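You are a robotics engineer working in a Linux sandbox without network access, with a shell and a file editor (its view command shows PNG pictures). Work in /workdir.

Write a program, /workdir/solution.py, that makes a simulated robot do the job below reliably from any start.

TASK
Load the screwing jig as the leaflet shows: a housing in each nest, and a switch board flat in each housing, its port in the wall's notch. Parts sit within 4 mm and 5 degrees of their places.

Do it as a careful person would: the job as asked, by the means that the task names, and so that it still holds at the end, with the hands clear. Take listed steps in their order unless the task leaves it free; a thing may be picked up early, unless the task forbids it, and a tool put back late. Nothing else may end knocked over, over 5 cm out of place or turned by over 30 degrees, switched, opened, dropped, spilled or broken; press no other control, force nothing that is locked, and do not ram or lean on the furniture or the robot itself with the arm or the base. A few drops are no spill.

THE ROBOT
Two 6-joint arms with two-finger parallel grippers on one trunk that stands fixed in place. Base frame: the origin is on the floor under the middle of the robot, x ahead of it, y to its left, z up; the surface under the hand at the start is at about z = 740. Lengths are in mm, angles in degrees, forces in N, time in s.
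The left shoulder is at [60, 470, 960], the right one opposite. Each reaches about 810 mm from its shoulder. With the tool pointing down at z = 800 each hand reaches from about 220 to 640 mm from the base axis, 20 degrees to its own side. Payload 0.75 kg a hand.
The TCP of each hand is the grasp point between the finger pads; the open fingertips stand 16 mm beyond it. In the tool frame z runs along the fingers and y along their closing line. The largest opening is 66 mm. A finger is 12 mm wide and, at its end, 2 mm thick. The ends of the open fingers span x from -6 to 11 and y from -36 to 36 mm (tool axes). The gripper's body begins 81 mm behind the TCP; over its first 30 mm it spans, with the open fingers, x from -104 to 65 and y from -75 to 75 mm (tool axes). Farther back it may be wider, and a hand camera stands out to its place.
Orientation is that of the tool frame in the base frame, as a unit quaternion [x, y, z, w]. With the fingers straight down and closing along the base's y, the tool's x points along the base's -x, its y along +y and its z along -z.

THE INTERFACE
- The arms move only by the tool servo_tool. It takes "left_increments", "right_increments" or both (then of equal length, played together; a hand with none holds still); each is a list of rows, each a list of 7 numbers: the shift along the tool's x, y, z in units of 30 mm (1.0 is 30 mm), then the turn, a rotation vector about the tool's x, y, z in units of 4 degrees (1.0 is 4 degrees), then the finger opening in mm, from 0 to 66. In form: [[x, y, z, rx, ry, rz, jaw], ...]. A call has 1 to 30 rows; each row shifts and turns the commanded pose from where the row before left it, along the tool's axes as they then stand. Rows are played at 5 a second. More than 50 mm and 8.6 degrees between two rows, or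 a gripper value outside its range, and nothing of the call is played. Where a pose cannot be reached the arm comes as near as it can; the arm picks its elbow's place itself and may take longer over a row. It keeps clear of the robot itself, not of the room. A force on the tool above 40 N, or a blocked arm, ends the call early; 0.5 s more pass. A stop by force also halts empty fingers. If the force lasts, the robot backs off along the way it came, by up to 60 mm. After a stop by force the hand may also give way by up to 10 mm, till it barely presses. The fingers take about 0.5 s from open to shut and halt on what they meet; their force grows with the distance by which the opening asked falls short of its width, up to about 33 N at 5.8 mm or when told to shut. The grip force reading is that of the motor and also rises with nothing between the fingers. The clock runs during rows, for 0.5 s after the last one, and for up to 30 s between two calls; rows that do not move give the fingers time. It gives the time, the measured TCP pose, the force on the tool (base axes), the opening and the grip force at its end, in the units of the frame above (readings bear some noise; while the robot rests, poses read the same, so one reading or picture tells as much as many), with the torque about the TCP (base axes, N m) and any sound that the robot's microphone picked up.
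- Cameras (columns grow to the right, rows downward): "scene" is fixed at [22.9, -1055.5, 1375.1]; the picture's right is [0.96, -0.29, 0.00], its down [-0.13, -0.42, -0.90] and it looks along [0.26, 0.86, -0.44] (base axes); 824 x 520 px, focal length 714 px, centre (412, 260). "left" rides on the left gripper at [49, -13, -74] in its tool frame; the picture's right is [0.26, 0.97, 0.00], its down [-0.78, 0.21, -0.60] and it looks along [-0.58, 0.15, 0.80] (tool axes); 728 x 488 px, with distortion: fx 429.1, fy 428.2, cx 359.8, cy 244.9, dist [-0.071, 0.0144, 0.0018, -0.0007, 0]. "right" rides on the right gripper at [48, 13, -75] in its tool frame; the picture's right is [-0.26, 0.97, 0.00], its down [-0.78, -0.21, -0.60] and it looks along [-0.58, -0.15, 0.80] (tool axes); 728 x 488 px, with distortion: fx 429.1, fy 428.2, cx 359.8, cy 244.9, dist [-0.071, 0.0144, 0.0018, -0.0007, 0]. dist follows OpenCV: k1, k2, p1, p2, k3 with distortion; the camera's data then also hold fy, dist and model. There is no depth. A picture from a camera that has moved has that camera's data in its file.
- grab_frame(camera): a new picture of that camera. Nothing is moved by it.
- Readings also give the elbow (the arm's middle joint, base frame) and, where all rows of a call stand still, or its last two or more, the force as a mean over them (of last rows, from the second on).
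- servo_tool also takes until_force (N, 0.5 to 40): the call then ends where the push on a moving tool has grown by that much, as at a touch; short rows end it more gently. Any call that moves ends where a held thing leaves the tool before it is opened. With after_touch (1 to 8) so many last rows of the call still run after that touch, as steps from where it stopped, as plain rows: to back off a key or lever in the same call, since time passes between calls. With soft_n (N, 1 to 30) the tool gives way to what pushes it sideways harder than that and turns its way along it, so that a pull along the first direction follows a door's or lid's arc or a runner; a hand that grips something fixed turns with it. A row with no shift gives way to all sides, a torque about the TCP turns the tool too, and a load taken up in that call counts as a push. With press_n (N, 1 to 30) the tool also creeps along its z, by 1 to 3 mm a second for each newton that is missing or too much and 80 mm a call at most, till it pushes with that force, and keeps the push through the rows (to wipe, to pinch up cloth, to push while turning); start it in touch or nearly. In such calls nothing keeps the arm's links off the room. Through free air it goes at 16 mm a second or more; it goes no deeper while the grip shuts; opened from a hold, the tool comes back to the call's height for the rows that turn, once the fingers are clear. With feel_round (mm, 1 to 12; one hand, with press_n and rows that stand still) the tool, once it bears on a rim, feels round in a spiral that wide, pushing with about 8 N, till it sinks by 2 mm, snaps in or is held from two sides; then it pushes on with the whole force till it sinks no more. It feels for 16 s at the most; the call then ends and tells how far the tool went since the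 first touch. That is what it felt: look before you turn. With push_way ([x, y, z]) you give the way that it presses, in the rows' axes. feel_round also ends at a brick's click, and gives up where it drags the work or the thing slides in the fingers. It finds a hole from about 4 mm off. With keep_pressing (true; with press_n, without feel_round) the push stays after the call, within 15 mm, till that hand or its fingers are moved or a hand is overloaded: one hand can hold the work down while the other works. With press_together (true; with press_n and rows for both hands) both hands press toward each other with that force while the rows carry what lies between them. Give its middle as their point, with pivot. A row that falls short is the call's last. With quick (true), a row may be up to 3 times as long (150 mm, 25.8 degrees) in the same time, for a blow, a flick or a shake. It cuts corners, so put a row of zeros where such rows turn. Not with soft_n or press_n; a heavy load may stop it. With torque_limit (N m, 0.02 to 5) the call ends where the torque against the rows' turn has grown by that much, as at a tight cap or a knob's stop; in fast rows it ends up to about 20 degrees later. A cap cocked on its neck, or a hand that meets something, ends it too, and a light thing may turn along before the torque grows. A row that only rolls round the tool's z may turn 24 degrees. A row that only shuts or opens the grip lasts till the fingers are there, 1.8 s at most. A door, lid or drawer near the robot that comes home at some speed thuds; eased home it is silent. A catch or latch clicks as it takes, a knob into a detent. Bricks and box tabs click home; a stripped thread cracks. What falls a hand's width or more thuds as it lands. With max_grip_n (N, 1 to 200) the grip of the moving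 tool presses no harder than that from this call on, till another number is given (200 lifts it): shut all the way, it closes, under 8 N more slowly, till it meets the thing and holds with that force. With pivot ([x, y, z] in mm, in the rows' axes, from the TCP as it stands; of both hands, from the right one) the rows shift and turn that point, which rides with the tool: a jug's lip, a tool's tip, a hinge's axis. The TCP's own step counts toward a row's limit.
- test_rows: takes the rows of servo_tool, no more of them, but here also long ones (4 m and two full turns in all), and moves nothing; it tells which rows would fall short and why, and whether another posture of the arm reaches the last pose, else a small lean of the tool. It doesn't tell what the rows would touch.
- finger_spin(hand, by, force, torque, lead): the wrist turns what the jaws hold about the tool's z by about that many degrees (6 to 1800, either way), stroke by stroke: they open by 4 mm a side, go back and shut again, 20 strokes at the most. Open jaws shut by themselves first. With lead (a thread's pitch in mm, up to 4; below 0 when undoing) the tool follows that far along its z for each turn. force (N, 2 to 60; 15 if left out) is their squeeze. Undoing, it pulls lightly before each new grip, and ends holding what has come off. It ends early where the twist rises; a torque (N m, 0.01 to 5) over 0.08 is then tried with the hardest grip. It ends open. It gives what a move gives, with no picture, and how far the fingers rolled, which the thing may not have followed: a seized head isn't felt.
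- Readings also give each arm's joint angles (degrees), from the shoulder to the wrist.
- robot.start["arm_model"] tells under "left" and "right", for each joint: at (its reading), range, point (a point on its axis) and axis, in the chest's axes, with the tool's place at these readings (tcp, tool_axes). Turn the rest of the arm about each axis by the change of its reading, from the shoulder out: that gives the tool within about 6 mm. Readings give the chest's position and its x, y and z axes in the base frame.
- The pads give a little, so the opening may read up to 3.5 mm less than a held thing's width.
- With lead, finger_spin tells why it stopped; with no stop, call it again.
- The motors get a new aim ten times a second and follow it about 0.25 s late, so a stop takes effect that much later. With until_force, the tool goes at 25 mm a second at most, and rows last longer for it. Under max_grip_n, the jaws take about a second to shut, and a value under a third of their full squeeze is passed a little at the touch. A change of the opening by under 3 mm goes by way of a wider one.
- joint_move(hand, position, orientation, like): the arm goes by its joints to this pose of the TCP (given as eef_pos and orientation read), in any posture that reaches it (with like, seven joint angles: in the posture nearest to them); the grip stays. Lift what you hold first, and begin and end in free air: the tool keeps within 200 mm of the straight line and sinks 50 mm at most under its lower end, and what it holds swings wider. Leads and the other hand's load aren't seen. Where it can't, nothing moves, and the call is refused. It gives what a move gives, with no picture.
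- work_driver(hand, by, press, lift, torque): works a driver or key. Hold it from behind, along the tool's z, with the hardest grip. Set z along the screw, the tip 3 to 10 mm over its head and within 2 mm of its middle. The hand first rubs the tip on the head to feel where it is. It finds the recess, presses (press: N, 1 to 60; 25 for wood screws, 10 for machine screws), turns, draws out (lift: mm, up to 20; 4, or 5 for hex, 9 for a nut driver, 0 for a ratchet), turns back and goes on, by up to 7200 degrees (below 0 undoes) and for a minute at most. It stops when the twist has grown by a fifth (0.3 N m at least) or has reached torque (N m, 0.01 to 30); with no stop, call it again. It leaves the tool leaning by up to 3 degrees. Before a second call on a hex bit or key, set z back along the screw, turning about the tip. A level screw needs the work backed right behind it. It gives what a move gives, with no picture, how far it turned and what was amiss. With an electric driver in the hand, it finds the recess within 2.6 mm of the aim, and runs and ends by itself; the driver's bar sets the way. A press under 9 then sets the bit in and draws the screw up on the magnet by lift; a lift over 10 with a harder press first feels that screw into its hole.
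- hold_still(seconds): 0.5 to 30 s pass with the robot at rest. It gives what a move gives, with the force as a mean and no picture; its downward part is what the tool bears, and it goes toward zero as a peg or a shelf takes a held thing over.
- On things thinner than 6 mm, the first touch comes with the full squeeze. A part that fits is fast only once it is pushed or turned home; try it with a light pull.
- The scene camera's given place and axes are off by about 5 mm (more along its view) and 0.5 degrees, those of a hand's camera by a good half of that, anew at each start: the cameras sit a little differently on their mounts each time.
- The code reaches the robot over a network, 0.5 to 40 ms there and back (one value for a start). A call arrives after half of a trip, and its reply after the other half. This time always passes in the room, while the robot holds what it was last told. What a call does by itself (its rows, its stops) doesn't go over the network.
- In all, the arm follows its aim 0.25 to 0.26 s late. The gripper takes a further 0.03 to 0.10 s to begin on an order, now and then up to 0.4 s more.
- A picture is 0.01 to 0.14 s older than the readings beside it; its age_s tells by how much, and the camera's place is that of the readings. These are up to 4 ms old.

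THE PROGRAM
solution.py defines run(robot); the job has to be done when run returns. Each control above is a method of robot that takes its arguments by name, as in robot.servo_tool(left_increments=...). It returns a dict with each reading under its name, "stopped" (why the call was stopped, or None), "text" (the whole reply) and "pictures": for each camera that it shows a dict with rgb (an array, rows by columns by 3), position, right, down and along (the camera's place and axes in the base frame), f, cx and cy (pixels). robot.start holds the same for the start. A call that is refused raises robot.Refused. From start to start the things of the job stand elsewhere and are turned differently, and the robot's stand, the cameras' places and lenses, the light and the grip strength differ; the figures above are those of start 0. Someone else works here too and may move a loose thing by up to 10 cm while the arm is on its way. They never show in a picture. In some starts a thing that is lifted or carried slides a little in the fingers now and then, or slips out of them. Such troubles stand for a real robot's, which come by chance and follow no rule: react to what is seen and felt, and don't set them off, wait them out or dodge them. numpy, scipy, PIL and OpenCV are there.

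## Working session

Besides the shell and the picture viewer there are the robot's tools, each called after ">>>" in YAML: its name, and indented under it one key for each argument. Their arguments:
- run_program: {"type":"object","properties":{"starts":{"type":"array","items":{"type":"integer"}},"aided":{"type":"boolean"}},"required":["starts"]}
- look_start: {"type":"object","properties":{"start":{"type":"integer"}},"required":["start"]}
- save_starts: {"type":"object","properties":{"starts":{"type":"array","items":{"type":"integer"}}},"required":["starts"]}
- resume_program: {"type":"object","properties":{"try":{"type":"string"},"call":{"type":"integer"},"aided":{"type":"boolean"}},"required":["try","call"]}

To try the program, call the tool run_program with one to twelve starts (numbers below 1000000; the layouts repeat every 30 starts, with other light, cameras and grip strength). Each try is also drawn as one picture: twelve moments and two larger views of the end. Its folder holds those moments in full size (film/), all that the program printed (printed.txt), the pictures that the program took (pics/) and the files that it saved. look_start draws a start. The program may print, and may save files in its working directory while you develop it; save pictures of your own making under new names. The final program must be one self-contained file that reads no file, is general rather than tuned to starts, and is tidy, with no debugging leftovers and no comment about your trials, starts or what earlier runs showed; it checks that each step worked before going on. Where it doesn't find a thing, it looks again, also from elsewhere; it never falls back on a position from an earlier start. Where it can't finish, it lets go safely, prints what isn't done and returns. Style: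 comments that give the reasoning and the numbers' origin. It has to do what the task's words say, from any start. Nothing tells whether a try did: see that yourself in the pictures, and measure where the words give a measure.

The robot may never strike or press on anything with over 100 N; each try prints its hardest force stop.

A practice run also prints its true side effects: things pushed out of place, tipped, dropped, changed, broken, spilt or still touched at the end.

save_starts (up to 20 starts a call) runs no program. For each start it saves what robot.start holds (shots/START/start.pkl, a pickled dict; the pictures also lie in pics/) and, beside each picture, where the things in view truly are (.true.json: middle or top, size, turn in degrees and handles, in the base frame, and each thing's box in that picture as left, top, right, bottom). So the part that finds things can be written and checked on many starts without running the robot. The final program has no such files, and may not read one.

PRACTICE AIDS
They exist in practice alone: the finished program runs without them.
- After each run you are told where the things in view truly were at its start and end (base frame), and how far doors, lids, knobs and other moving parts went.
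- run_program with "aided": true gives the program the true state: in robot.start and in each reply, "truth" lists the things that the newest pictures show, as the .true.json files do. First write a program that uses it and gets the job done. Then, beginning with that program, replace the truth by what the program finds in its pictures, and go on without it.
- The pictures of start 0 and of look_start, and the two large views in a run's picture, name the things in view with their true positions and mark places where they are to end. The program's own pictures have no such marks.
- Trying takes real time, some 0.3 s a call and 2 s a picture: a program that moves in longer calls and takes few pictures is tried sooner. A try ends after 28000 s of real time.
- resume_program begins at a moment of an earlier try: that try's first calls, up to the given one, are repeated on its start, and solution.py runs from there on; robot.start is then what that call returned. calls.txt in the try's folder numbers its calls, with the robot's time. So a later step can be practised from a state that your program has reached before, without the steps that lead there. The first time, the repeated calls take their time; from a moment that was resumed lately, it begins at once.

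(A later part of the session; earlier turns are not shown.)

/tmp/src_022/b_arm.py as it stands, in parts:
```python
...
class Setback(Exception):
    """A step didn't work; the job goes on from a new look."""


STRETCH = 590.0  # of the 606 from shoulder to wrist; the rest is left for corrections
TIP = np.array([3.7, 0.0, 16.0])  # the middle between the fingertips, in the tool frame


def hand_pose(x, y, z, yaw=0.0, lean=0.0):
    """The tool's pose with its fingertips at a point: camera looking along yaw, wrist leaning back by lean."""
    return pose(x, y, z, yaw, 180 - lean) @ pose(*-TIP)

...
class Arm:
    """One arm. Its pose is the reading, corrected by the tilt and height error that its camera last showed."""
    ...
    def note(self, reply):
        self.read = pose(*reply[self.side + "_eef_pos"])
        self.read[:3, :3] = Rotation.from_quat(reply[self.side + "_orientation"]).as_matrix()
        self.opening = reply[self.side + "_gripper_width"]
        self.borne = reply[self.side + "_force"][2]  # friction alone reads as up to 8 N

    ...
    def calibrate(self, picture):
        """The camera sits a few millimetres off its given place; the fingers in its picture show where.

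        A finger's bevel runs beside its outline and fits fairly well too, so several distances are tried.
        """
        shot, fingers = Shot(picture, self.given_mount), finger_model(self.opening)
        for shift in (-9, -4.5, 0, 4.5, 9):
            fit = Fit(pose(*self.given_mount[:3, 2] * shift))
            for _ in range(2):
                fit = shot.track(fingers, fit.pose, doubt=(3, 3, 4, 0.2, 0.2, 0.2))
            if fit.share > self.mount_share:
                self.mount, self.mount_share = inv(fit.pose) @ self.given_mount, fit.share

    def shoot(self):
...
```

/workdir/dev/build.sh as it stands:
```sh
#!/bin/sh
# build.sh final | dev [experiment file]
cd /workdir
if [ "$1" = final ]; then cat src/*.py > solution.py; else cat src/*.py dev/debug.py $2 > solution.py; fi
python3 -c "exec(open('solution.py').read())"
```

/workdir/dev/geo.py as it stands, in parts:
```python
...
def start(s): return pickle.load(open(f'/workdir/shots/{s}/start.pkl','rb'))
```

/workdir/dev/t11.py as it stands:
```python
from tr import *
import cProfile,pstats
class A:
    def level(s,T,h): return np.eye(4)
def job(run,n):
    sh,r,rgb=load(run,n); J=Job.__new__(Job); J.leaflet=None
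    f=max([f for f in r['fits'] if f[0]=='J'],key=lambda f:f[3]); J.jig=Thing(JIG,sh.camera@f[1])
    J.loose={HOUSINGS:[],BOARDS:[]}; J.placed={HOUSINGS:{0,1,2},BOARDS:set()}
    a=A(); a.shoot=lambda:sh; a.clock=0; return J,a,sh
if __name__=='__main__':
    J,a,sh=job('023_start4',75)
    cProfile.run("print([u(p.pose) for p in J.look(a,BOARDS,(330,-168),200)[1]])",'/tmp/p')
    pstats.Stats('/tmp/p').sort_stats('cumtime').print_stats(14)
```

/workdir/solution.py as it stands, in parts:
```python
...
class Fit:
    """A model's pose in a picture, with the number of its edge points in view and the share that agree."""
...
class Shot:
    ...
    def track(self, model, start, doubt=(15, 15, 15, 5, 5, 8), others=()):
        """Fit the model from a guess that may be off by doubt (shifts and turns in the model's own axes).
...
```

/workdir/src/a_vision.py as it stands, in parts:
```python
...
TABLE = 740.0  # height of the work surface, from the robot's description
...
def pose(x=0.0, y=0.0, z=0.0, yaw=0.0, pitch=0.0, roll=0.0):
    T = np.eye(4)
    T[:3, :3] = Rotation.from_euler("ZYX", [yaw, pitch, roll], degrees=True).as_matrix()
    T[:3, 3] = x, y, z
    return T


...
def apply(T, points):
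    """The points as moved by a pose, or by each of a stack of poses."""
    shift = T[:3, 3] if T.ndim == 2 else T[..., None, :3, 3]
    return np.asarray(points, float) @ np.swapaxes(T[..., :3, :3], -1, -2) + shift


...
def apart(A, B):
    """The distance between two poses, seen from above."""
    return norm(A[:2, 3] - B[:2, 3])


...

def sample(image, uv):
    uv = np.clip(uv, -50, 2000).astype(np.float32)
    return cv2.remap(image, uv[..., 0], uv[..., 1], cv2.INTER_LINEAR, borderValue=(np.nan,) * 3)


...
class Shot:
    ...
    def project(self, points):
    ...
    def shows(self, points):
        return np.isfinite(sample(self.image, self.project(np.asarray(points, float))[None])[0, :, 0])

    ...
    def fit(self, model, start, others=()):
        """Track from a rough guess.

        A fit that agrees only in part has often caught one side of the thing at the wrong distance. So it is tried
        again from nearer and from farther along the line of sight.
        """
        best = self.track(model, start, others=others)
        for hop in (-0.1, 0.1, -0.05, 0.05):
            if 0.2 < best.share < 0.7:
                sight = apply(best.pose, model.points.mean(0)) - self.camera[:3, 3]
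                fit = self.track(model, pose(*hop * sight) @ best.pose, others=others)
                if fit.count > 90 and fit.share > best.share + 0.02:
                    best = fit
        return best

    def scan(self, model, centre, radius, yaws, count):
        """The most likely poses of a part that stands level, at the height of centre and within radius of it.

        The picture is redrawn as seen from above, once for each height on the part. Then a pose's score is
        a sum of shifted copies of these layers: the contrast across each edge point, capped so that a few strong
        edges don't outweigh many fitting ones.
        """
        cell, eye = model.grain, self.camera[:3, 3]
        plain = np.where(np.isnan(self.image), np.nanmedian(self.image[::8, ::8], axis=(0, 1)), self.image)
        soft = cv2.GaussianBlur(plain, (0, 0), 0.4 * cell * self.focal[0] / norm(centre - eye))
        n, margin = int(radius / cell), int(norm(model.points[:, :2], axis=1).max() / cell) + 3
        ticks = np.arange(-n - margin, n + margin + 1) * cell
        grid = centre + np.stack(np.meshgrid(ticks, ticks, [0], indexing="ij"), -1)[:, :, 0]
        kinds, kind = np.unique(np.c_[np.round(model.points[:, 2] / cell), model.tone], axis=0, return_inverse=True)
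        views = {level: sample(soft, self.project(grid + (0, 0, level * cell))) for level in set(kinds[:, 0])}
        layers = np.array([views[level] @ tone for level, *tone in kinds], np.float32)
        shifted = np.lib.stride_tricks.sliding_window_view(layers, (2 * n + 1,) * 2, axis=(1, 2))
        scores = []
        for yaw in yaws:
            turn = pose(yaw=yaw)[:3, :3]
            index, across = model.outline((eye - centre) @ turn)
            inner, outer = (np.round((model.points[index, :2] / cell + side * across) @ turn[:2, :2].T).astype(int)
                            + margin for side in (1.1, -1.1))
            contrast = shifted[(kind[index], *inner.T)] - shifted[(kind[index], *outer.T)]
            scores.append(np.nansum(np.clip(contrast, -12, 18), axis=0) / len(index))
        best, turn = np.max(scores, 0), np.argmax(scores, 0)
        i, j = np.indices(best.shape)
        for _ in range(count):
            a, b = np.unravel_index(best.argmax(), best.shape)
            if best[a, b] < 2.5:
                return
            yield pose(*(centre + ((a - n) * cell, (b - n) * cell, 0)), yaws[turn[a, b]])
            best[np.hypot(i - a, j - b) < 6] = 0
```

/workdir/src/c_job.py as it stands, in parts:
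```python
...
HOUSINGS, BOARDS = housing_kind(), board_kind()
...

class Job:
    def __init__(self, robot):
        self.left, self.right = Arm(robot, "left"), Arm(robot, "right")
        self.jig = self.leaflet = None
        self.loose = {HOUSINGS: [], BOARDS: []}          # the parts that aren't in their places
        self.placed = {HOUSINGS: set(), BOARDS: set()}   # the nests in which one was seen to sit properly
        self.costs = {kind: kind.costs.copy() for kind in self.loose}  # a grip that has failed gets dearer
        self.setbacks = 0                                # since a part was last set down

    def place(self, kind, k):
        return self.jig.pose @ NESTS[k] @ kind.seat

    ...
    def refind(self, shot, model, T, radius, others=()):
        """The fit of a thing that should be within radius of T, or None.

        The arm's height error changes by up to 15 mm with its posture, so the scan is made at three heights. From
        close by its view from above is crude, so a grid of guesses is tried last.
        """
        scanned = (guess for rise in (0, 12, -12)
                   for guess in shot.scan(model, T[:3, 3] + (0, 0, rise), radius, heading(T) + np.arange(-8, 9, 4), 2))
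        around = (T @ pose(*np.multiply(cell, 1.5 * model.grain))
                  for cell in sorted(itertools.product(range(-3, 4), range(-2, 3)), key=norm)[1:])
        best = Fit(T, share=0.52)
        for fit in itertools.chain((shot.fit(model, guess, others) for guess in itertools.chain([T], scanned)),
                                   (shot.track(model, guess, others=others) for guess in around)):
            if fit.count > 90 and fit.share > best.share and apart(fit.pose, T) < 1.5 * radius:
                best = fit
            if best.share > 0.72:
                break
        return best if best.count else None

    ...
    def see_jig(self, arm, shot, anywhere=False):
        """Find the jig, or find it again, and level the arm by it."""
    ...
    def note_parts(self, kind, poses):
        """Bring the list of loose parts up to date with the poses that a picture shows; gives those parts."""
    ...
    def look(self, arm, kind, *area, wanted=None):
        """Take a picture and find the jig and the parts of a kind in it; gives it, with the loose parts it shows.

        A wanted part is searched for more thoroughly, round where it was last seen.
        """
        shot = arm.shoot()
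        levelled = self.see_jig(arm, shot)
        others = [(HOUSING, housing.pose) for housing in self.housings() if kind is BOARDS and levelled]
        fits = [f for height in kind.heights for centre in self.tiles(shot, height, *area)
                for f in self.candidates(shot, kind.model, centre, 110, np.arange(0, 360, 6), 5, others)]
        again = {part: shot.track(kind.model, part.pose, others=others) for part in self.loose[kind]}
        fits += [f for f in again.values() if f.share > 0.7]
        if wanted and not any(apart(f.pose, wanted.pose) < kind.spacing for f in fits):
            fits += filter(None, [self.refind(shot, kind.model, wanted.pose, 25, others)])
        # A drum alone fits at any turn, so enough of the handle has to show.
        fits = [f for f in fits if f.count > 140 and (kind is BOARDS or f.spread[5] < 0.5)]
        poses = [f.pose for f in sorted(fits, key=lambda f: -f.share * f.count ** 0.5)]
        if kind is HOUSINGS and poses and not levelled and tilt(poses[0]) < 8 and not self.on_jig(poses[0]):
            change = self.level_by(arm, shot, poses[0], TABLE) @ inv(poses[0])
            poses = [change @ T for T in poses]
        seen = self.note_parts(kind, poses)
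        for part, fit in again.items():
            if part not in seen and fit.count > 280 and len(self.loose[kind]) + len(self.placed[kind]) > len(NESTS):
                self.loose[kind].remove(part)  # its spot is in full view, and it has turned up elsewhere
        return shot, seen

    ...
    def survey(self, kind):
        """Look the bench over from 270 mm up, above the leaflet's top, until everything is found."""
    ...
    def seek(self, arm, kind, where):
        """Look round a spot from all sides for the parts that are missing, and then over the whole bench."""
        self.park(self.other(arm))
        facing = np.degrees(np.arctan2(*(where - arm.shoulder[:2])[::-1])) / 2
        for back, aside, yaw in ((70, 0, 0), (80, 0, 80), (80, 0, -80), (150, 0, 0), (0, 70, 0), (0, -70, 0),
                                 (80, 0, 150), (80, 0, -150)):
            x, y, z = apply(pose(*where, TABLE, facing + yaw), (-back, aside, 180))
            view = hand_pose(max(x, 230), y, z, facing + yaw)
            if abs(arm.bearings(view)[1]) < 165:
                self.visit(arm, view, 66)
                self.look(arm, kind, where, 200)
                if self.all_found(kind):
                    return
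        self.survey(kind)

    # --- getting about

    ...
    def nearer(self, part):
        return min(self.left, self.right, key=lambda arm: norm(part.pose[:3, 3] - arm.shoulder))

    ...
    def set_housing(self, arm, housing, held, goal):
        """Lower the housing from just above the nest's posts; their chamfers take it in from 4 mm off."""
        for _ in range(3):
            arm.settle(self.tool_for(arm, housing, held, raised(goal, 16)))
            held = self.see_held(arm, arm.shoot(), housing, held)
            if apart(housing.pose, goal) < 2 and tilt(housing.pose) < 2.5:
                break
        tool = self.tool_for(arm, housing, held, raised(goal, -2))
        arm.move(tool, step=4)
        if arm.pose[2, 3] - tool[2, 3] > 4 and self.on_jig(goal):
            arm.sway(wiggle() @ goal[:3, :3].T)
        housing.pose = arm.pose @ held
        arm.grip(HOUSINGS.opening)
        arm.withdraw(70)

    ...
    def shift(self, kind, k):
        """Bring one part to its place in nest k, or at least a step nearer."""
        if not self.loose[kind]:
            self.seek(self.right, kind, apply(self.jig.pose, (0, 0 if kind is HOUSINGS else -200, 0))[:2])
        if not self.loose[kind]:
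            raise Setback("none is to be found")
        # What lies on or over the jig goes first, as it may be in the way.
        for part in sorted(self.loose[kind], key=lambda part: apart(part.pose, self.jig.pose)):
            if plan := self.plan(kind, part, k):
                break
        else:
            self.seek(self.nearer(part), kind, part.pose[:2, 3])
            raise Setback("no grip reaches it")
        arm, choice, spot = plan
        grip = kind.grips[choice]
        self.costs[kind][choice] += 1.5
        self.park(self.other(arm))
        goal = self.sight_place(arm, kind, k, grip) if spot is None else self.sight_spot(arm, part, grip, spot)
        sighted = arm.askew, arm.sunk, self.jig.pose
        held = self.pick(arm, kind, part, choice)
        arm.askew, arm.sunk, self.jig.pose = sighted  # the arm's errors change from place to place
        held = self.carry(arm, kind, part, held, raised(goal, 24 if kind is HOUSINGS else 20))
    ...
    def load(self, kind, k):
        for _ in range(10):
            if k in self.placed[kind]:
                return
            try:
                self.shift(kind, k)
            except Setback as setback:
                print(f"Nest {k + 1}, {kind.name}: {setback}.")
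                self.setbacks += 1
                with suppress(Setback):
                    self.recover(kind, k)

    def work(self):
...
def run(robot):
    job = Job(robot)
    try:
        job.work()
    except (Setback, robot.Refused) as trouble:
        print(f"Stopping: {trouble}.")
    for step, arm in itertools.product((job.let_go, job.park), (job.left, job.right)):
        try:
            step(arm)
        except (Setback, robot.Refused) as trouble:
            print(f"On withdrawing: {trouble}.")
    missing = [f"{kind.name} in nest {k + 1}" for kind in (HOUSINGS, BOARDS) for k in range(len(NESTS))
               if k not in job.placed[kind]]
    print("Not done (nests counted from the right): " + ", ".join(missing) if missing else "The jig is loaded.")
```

View /tmp/m0.png

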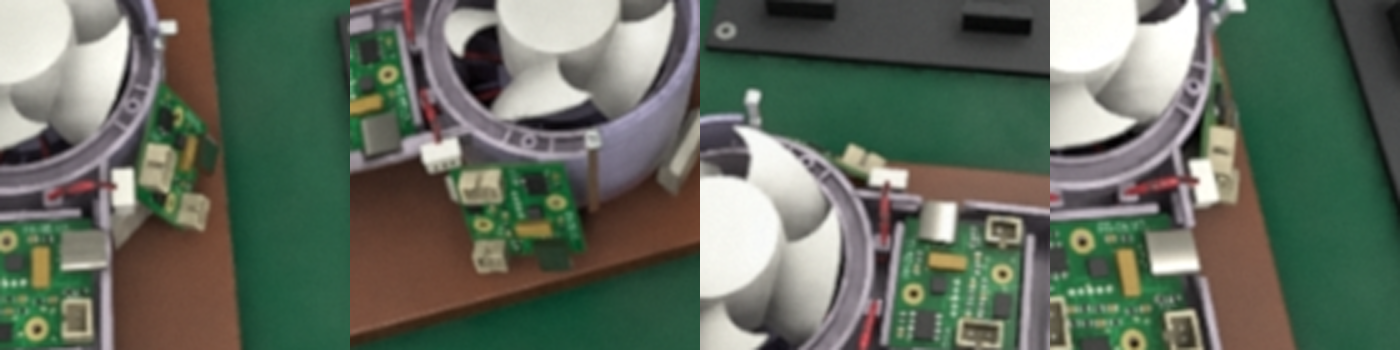

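```bash
cd /workdir; grep -A12 '# shot 84 ' runs/023_start6/log.txt | cut -c1-130 | grep -v 'n[0-9][0-9] '; grep -A30 '# shot 83 ' runs/023_start6/log.txt | grep 'see_jig\|~ J' | head -5| cut -c1-130; python3 - <<'E'
def edit(p,pairs):
    s=open(p).read()
    for a,b in pairs:
        assert s.count(a)==1,(s.count(a),a); s=s.replace(a,b)
    open(p,'w').write(s)
edit('src/a_vision.py',[
('''def sample(image, uv):
    uv = np.clip(uv, -50, 2000).astype(np.float32)
    return cv2.remap(image, uv[..., 0], uv[..., 1], cv2.INTER_LINEAR, borderValue=(np.nan,) * 3)
''','''def sample(image, uv, outside=(np.nan,) * 3):
    uv = np.clip(uv, -50, 2000).astype(np.float32)
    return cv2.remap(image, uv[..., 0], uv[..., 1], cv2.INTER_LINEAR, borderValue=outside)
'''),
('''        A fit that agrees only in part has often caught one side of the thing at the wrong distance. So it is tried
        again from nearer and from farther along the line of sight.
''','''        If the thing is large in the picture, a fit that agrees only in part has often caught one side of it at the
        wrong distance. So it is tried again from nearer and from farther along the line of sight.
'''),
('''            if 0.2 < best.share < 0.7:
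                sight = apply(best.pose, model.points.mean(0)) - self.camera[:3, 3]
''','''            sight = apply(best.pose, model.points.mean(0)) - self.camera[:3, 3]
            if 0.2 < best.share < 0.7 and np.ptp(model.points, axis=0).max() > 0.4 * norm(sight):
'''),
('''        plain = np.where(np.isnan(self.image), np.nanmedian(self.image[::8, ::8], axis=(0, 1)), self.image)
        soft = cv2.GaussianBlur(plain, (0, 0), 0.4 * cell * self.focal[0] / norm(centre - eye))
''','''        plain = np.nanmedian(self.image[::8, ::8], axis=(0, 1))
        soft = cv2.GaussianBlur(np.where(np.isnan(self.image), plain, self.image), (0, 0),
                                0.4 * cell * self.focal[0] / norm(centre - eye))
'''),
('''        views = {level: sample(soft, self.project(grid + (0, 0, level * cell))) for level in set(kinds[:, 0])}
''','''        views = {level: sample(soft, self.project(grid + (0, 0, level * cell)), plain.tolist())
                 for level in set(kinds[:, 0])}
'''),
('''            scores.append(np.nansum(np.clip(contrast, -12, 18), axis=0) / len(index))
''','''            scores.append(np.clip(contrast, -12, 18, out=contrast).mean(0))
'''),
])
edit('src/b_arm.py',[
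('''    """A step didn't work; the job goes on from a new look."""
''','''    """A step didn't work; the job goes on from a new look."""


class DeadEnd(Setback):
    """A step that it is no use repeating."""


class OutOfTime(Exception):
    """The job has taken several times as long as it should."""
'''),
('''        self.opening = reply[self.side + "_gripper_width"]
''','''        self.opening, self.clock = reply[self.side + "_gripper_width"], reply["time"]
'''),
])
edit('src/c_job.py',[
('''class Job:
    def __init__(self, robot):
        self.left, self.right = Arm(robot, "left"), Arm(robot, "right")
''','''PATIENCE = 1600  # seconds; the job takes about a quarter of that when nothing goes wrong


class Job:
    def __init__(self, robot):
        self.left, self.right = Arm(robot, "left"), Arm(robot, "right")
        self.deadline = robot.start["time"] + PATIENCE
'''),
('''        shot = arm.shoot()
        levelled = self.see_jig(arm, shot)
''','''        if arm.clock > self.deadline:
            raise OutOfTime("there has been too much searching")
        shot = arm.shoot()
        levelled = self.see_jig(arm, shot)
'''),
('''        seen = self.note_parts(kind, poses)
''','''        if kind is BOARDS and not levelled:  # without the jig, a seated board can't be told from a stray one
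            poses = [T for T in poses if T[2, 3] < TABLE + 30 or wanted and apart(T, wanted.pose) < kind.spacing]
        seen = self.note_parts(kind, poses)
'''),
('''        scanned = (guess for rise in (0, 12, -12)
''','''        if shot.shows(apply(T, model.points)).sum() < 60:
            return None
        scanned = (guess for rise in (0, 12, -12)
'''),
('''        """Look round a spot from all sides for the parts that are missing, and then over the whole bench."""
''','''        """Look round a spot from all sides for the parts that are missing, and then over the whole bench.

        A stray board is in nobody's way, so the wider search for one can wait until the others are in.
        """
'''),
('''                    return
        self.survey(kind)
''','''                    return
        if kind is HOUSINGS or not self.loose[kind]:
            self.survey(kind)
'''),
('''            raise Setback("none is to be found")''','''            raise DeadEnd("none is to be found")'''),
('''            self.seek(self.nearer(part), kind, part.pose[:2, 3])
            raise Setback("no grip reaches it")
''','''            self.seek(self.nearer(part), kind, part.pose[:2, 3])
            raise (DeadEnd if self.setbacks > 2 else Setback)("no grip reaches it")
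'''),
('''                self.setbacks += 1
                with suppress''','''                self.setbacks += 1
                if isinstance(setback, DeadEnd):
                    return
                with suppress'''),
('''        for _ in range(3):
            for k in nests:''','''        for _ in range(2):
            for k in nests:'''),
('''    except (Setback, robot.Refused) as trouble:
        print(f"Stopping''','''    except (Setback, OutOfTime, robot.Refused) as trouble:
        print(f"Stopping'''),
])
E
cd dev; sed -i 's/J.leaflet=None/J.leaflet=None; J.deadline=1e9/' t11.py; python3 t11.py | cut -c1-150 | grep -v '^$' | head -12; python3 t8.py | grep refind | cut -c1-100; python3 -c "
import pickle; print(pickle.load(open('/workdir/shots/1/start.pkl','rb'))['time'])"; awk 'length>120' ../src/*.py
```

```text
       # shot 84 c250 right askew [-2.2 -0.8 -0. ] sunk 12.8
          ~ J fit[ 314.7 -169.2  748.3    6.7   -1.1   -0.3] n173 0.69 sd[0.22 0.19 0.99 0.4  0.65 0.13]
          ~ J fit[ 314.5 -169.2  748.8    6.6   -0.9   -0.4] n176 0.68 sd[0.21 0.19 1.   0.39 0.67 0.13]
          ~ J fit[ 314.6 -169.2  748.5    6.7   -1.1   -0.4] n176 0.68 sd[0.21 0.19 0.98 0.39 0.65 0.13]
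          ~ J fit[ 314.8 -169.3  747.6    6.7   -1.4   -0.3] n174 0.69 sd[0.22 0.21 1.06 0.42 0.69 0.14]
          ~ J fit[ 314.6 -169.2  748.6    6.7   -1.    -0.4] n176 0.68 sd[0.21 0.19 0.98 0.39 0.66 0.13]
          ~ J fit[ 314.5 -169.2  748.9    6.6   -0.8   -0.4] n176 0.68 sd[0.21 0.19 1.   0.39 0.67 0.13]
          ~ J fit[ 314.6 -169.2  748.6    6.6   -1.    -0.4] n176 0.67 sd[0.21 0.19 0.99 0.39 0.65 0.13]
          ~ J fit[ 314.7 -169.3  747.7    6.7   -1.4   -0.4] n176 0.68 sd[0.21 0.21 1.07 0.41 0.69 0.13]
          ~ J fit[ 314.7 -169.3  747.9    6.7   -1.2   -0.3] n173 0.69 sd[0.22 0.2  1.01 0.41 0.65 0.13]
          ~ J fit[ 314.5 -169.2  748.9    6.6   -0.9   -0.4] n176 0.68 sd[0.21 0.19 1.   0.39 0.67 0.13]
          ~ J fit[ 314.6 -169.2  748.5    6.7   -1.    -0.4] n175 0.67 sd[0.21 0.19 0.98 0.39 0.66 0.13]
          ~ J fit[ 314.7 -169.3  747.7    6.7   -1.4   -0.4] n176 0.68 sd[0.21 0.21 1.08 0.41 0.69 0.13]
          ~ J fit[ 334.  -157.3  749.5    7.     0.9   -0.4] n329 0.70 sd[0.15 0.11 0.34 0.17 0.2  0.07]
          ~ J fit[ 334.  -157.3  749.6    7.     0.9   -0.4] n329 0.71 sd[0.15 0.11 0.35 0.17 0.2  0.07]
          ~ J fit[ 334.  -157.3  749.6    7.     0.9   -0.4] n329 0.70 sd[0.15 0.11 0.34 0.17 0.2  0.07]
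          ~ J fit[ 334.  -157.3  749.4    7.     0.9   -0.4] n329 0.70 sd[0.15 0.11 0.34 0.17 0.2  0.07]
          ~ J fit[ 334.  -157.3  749.5    7.     0.8   -0.4] n329 0.71 sd[0.15 0.11 0.34 0.17 0.2  0.07]
[array([ 316.7 , -211.33,  786.14,    0.39,    0.13,    0.4 ])]
Wed Dec 23 18:37:35 2026    /tmp/p
         416508 function calls (416470 primitive calls) in 5.545 seconds
   Ordered by: cumulative time
   List reduced from 296 to 14 due to restriction <14>
   ncalls  tottime  percall  cumtime  percall filename:lineno(function)
        1    0.000    0.000    5.545    5.545 {built-in method builtins.exec}
        1    0.000    0.000    5.545    5.545 <string>:1(<module>)
        1    0.000    0.000    5.544    5.544 <string>:895(look)
        8    0.008    0.001    5.396    0.675 <string>:808(candidates)
       48    1.878    0.039    3.365    0.070 <string>:396(scan)
       41    0.001    0.000    2.167    0.053 <string>:381(fit)
  refind (array([400.22, 124.05, 757.81,  95.22,  -1.92,  -0.14]), np.float64(0.8533724340175953), 3
  refind (array([394.48, 123.18, 752.34,  96.23,  -1.16,   0.1 ]), np.float64(0.9132791327913279), 3
  refind (array([395.02, 122.72, 751.56,  96.07,  -1.13,   0.09]), np.float64(0.9078947368421053), 3
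  refind (array([399.75, 123.55, 757.07,  95.2 ,  -1.82,  -0.17]), np.float64(0.8746177370030581), 3
0.0
```

```bash
cd /workdir; python3 - <<'E'
p='src/c_job.py'; s=open(p).read()
a='''        best = Fit(T, share=0.52)
        for fit in itertools.chain((shot.fit(model, guess, others) for guess in itertools.chain([T], scanned)),
                                   (shot.track(model, guess, others=others) for guess in around)):
            if fit.count > 90 and fit.share > best.share and apart(fit.pose, T) < 1.5 * radius:
                best = fit
            if best.share > 0.72:
                break
'''
b='''        fits = itertools.chain((shot.fit(model, guess, others) for guess in itertools.chain([T], scanned)),
                               (shot.track(model, guess, others=others) for guess in around))
        best = Fit(T, share=0.52)
        for tried, fit in enumerate(fits):
            if fit.count > 90 and fit.share > best.share and apart(fit.pose, T) < 1.5 * radius:
                best = fit
            if best.share > (0.72 if tried < 6 else 0.62):
                break
'''
assert a in s; open(p,'w').write(s.replace(a,b))
E
dev/build.sh final; rm -rf runs/023_start3/pics runs/023_start4/pics runs/023_start6/pics; cp solution.py /tmp/final_024.py
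```

```text
(no output)
```

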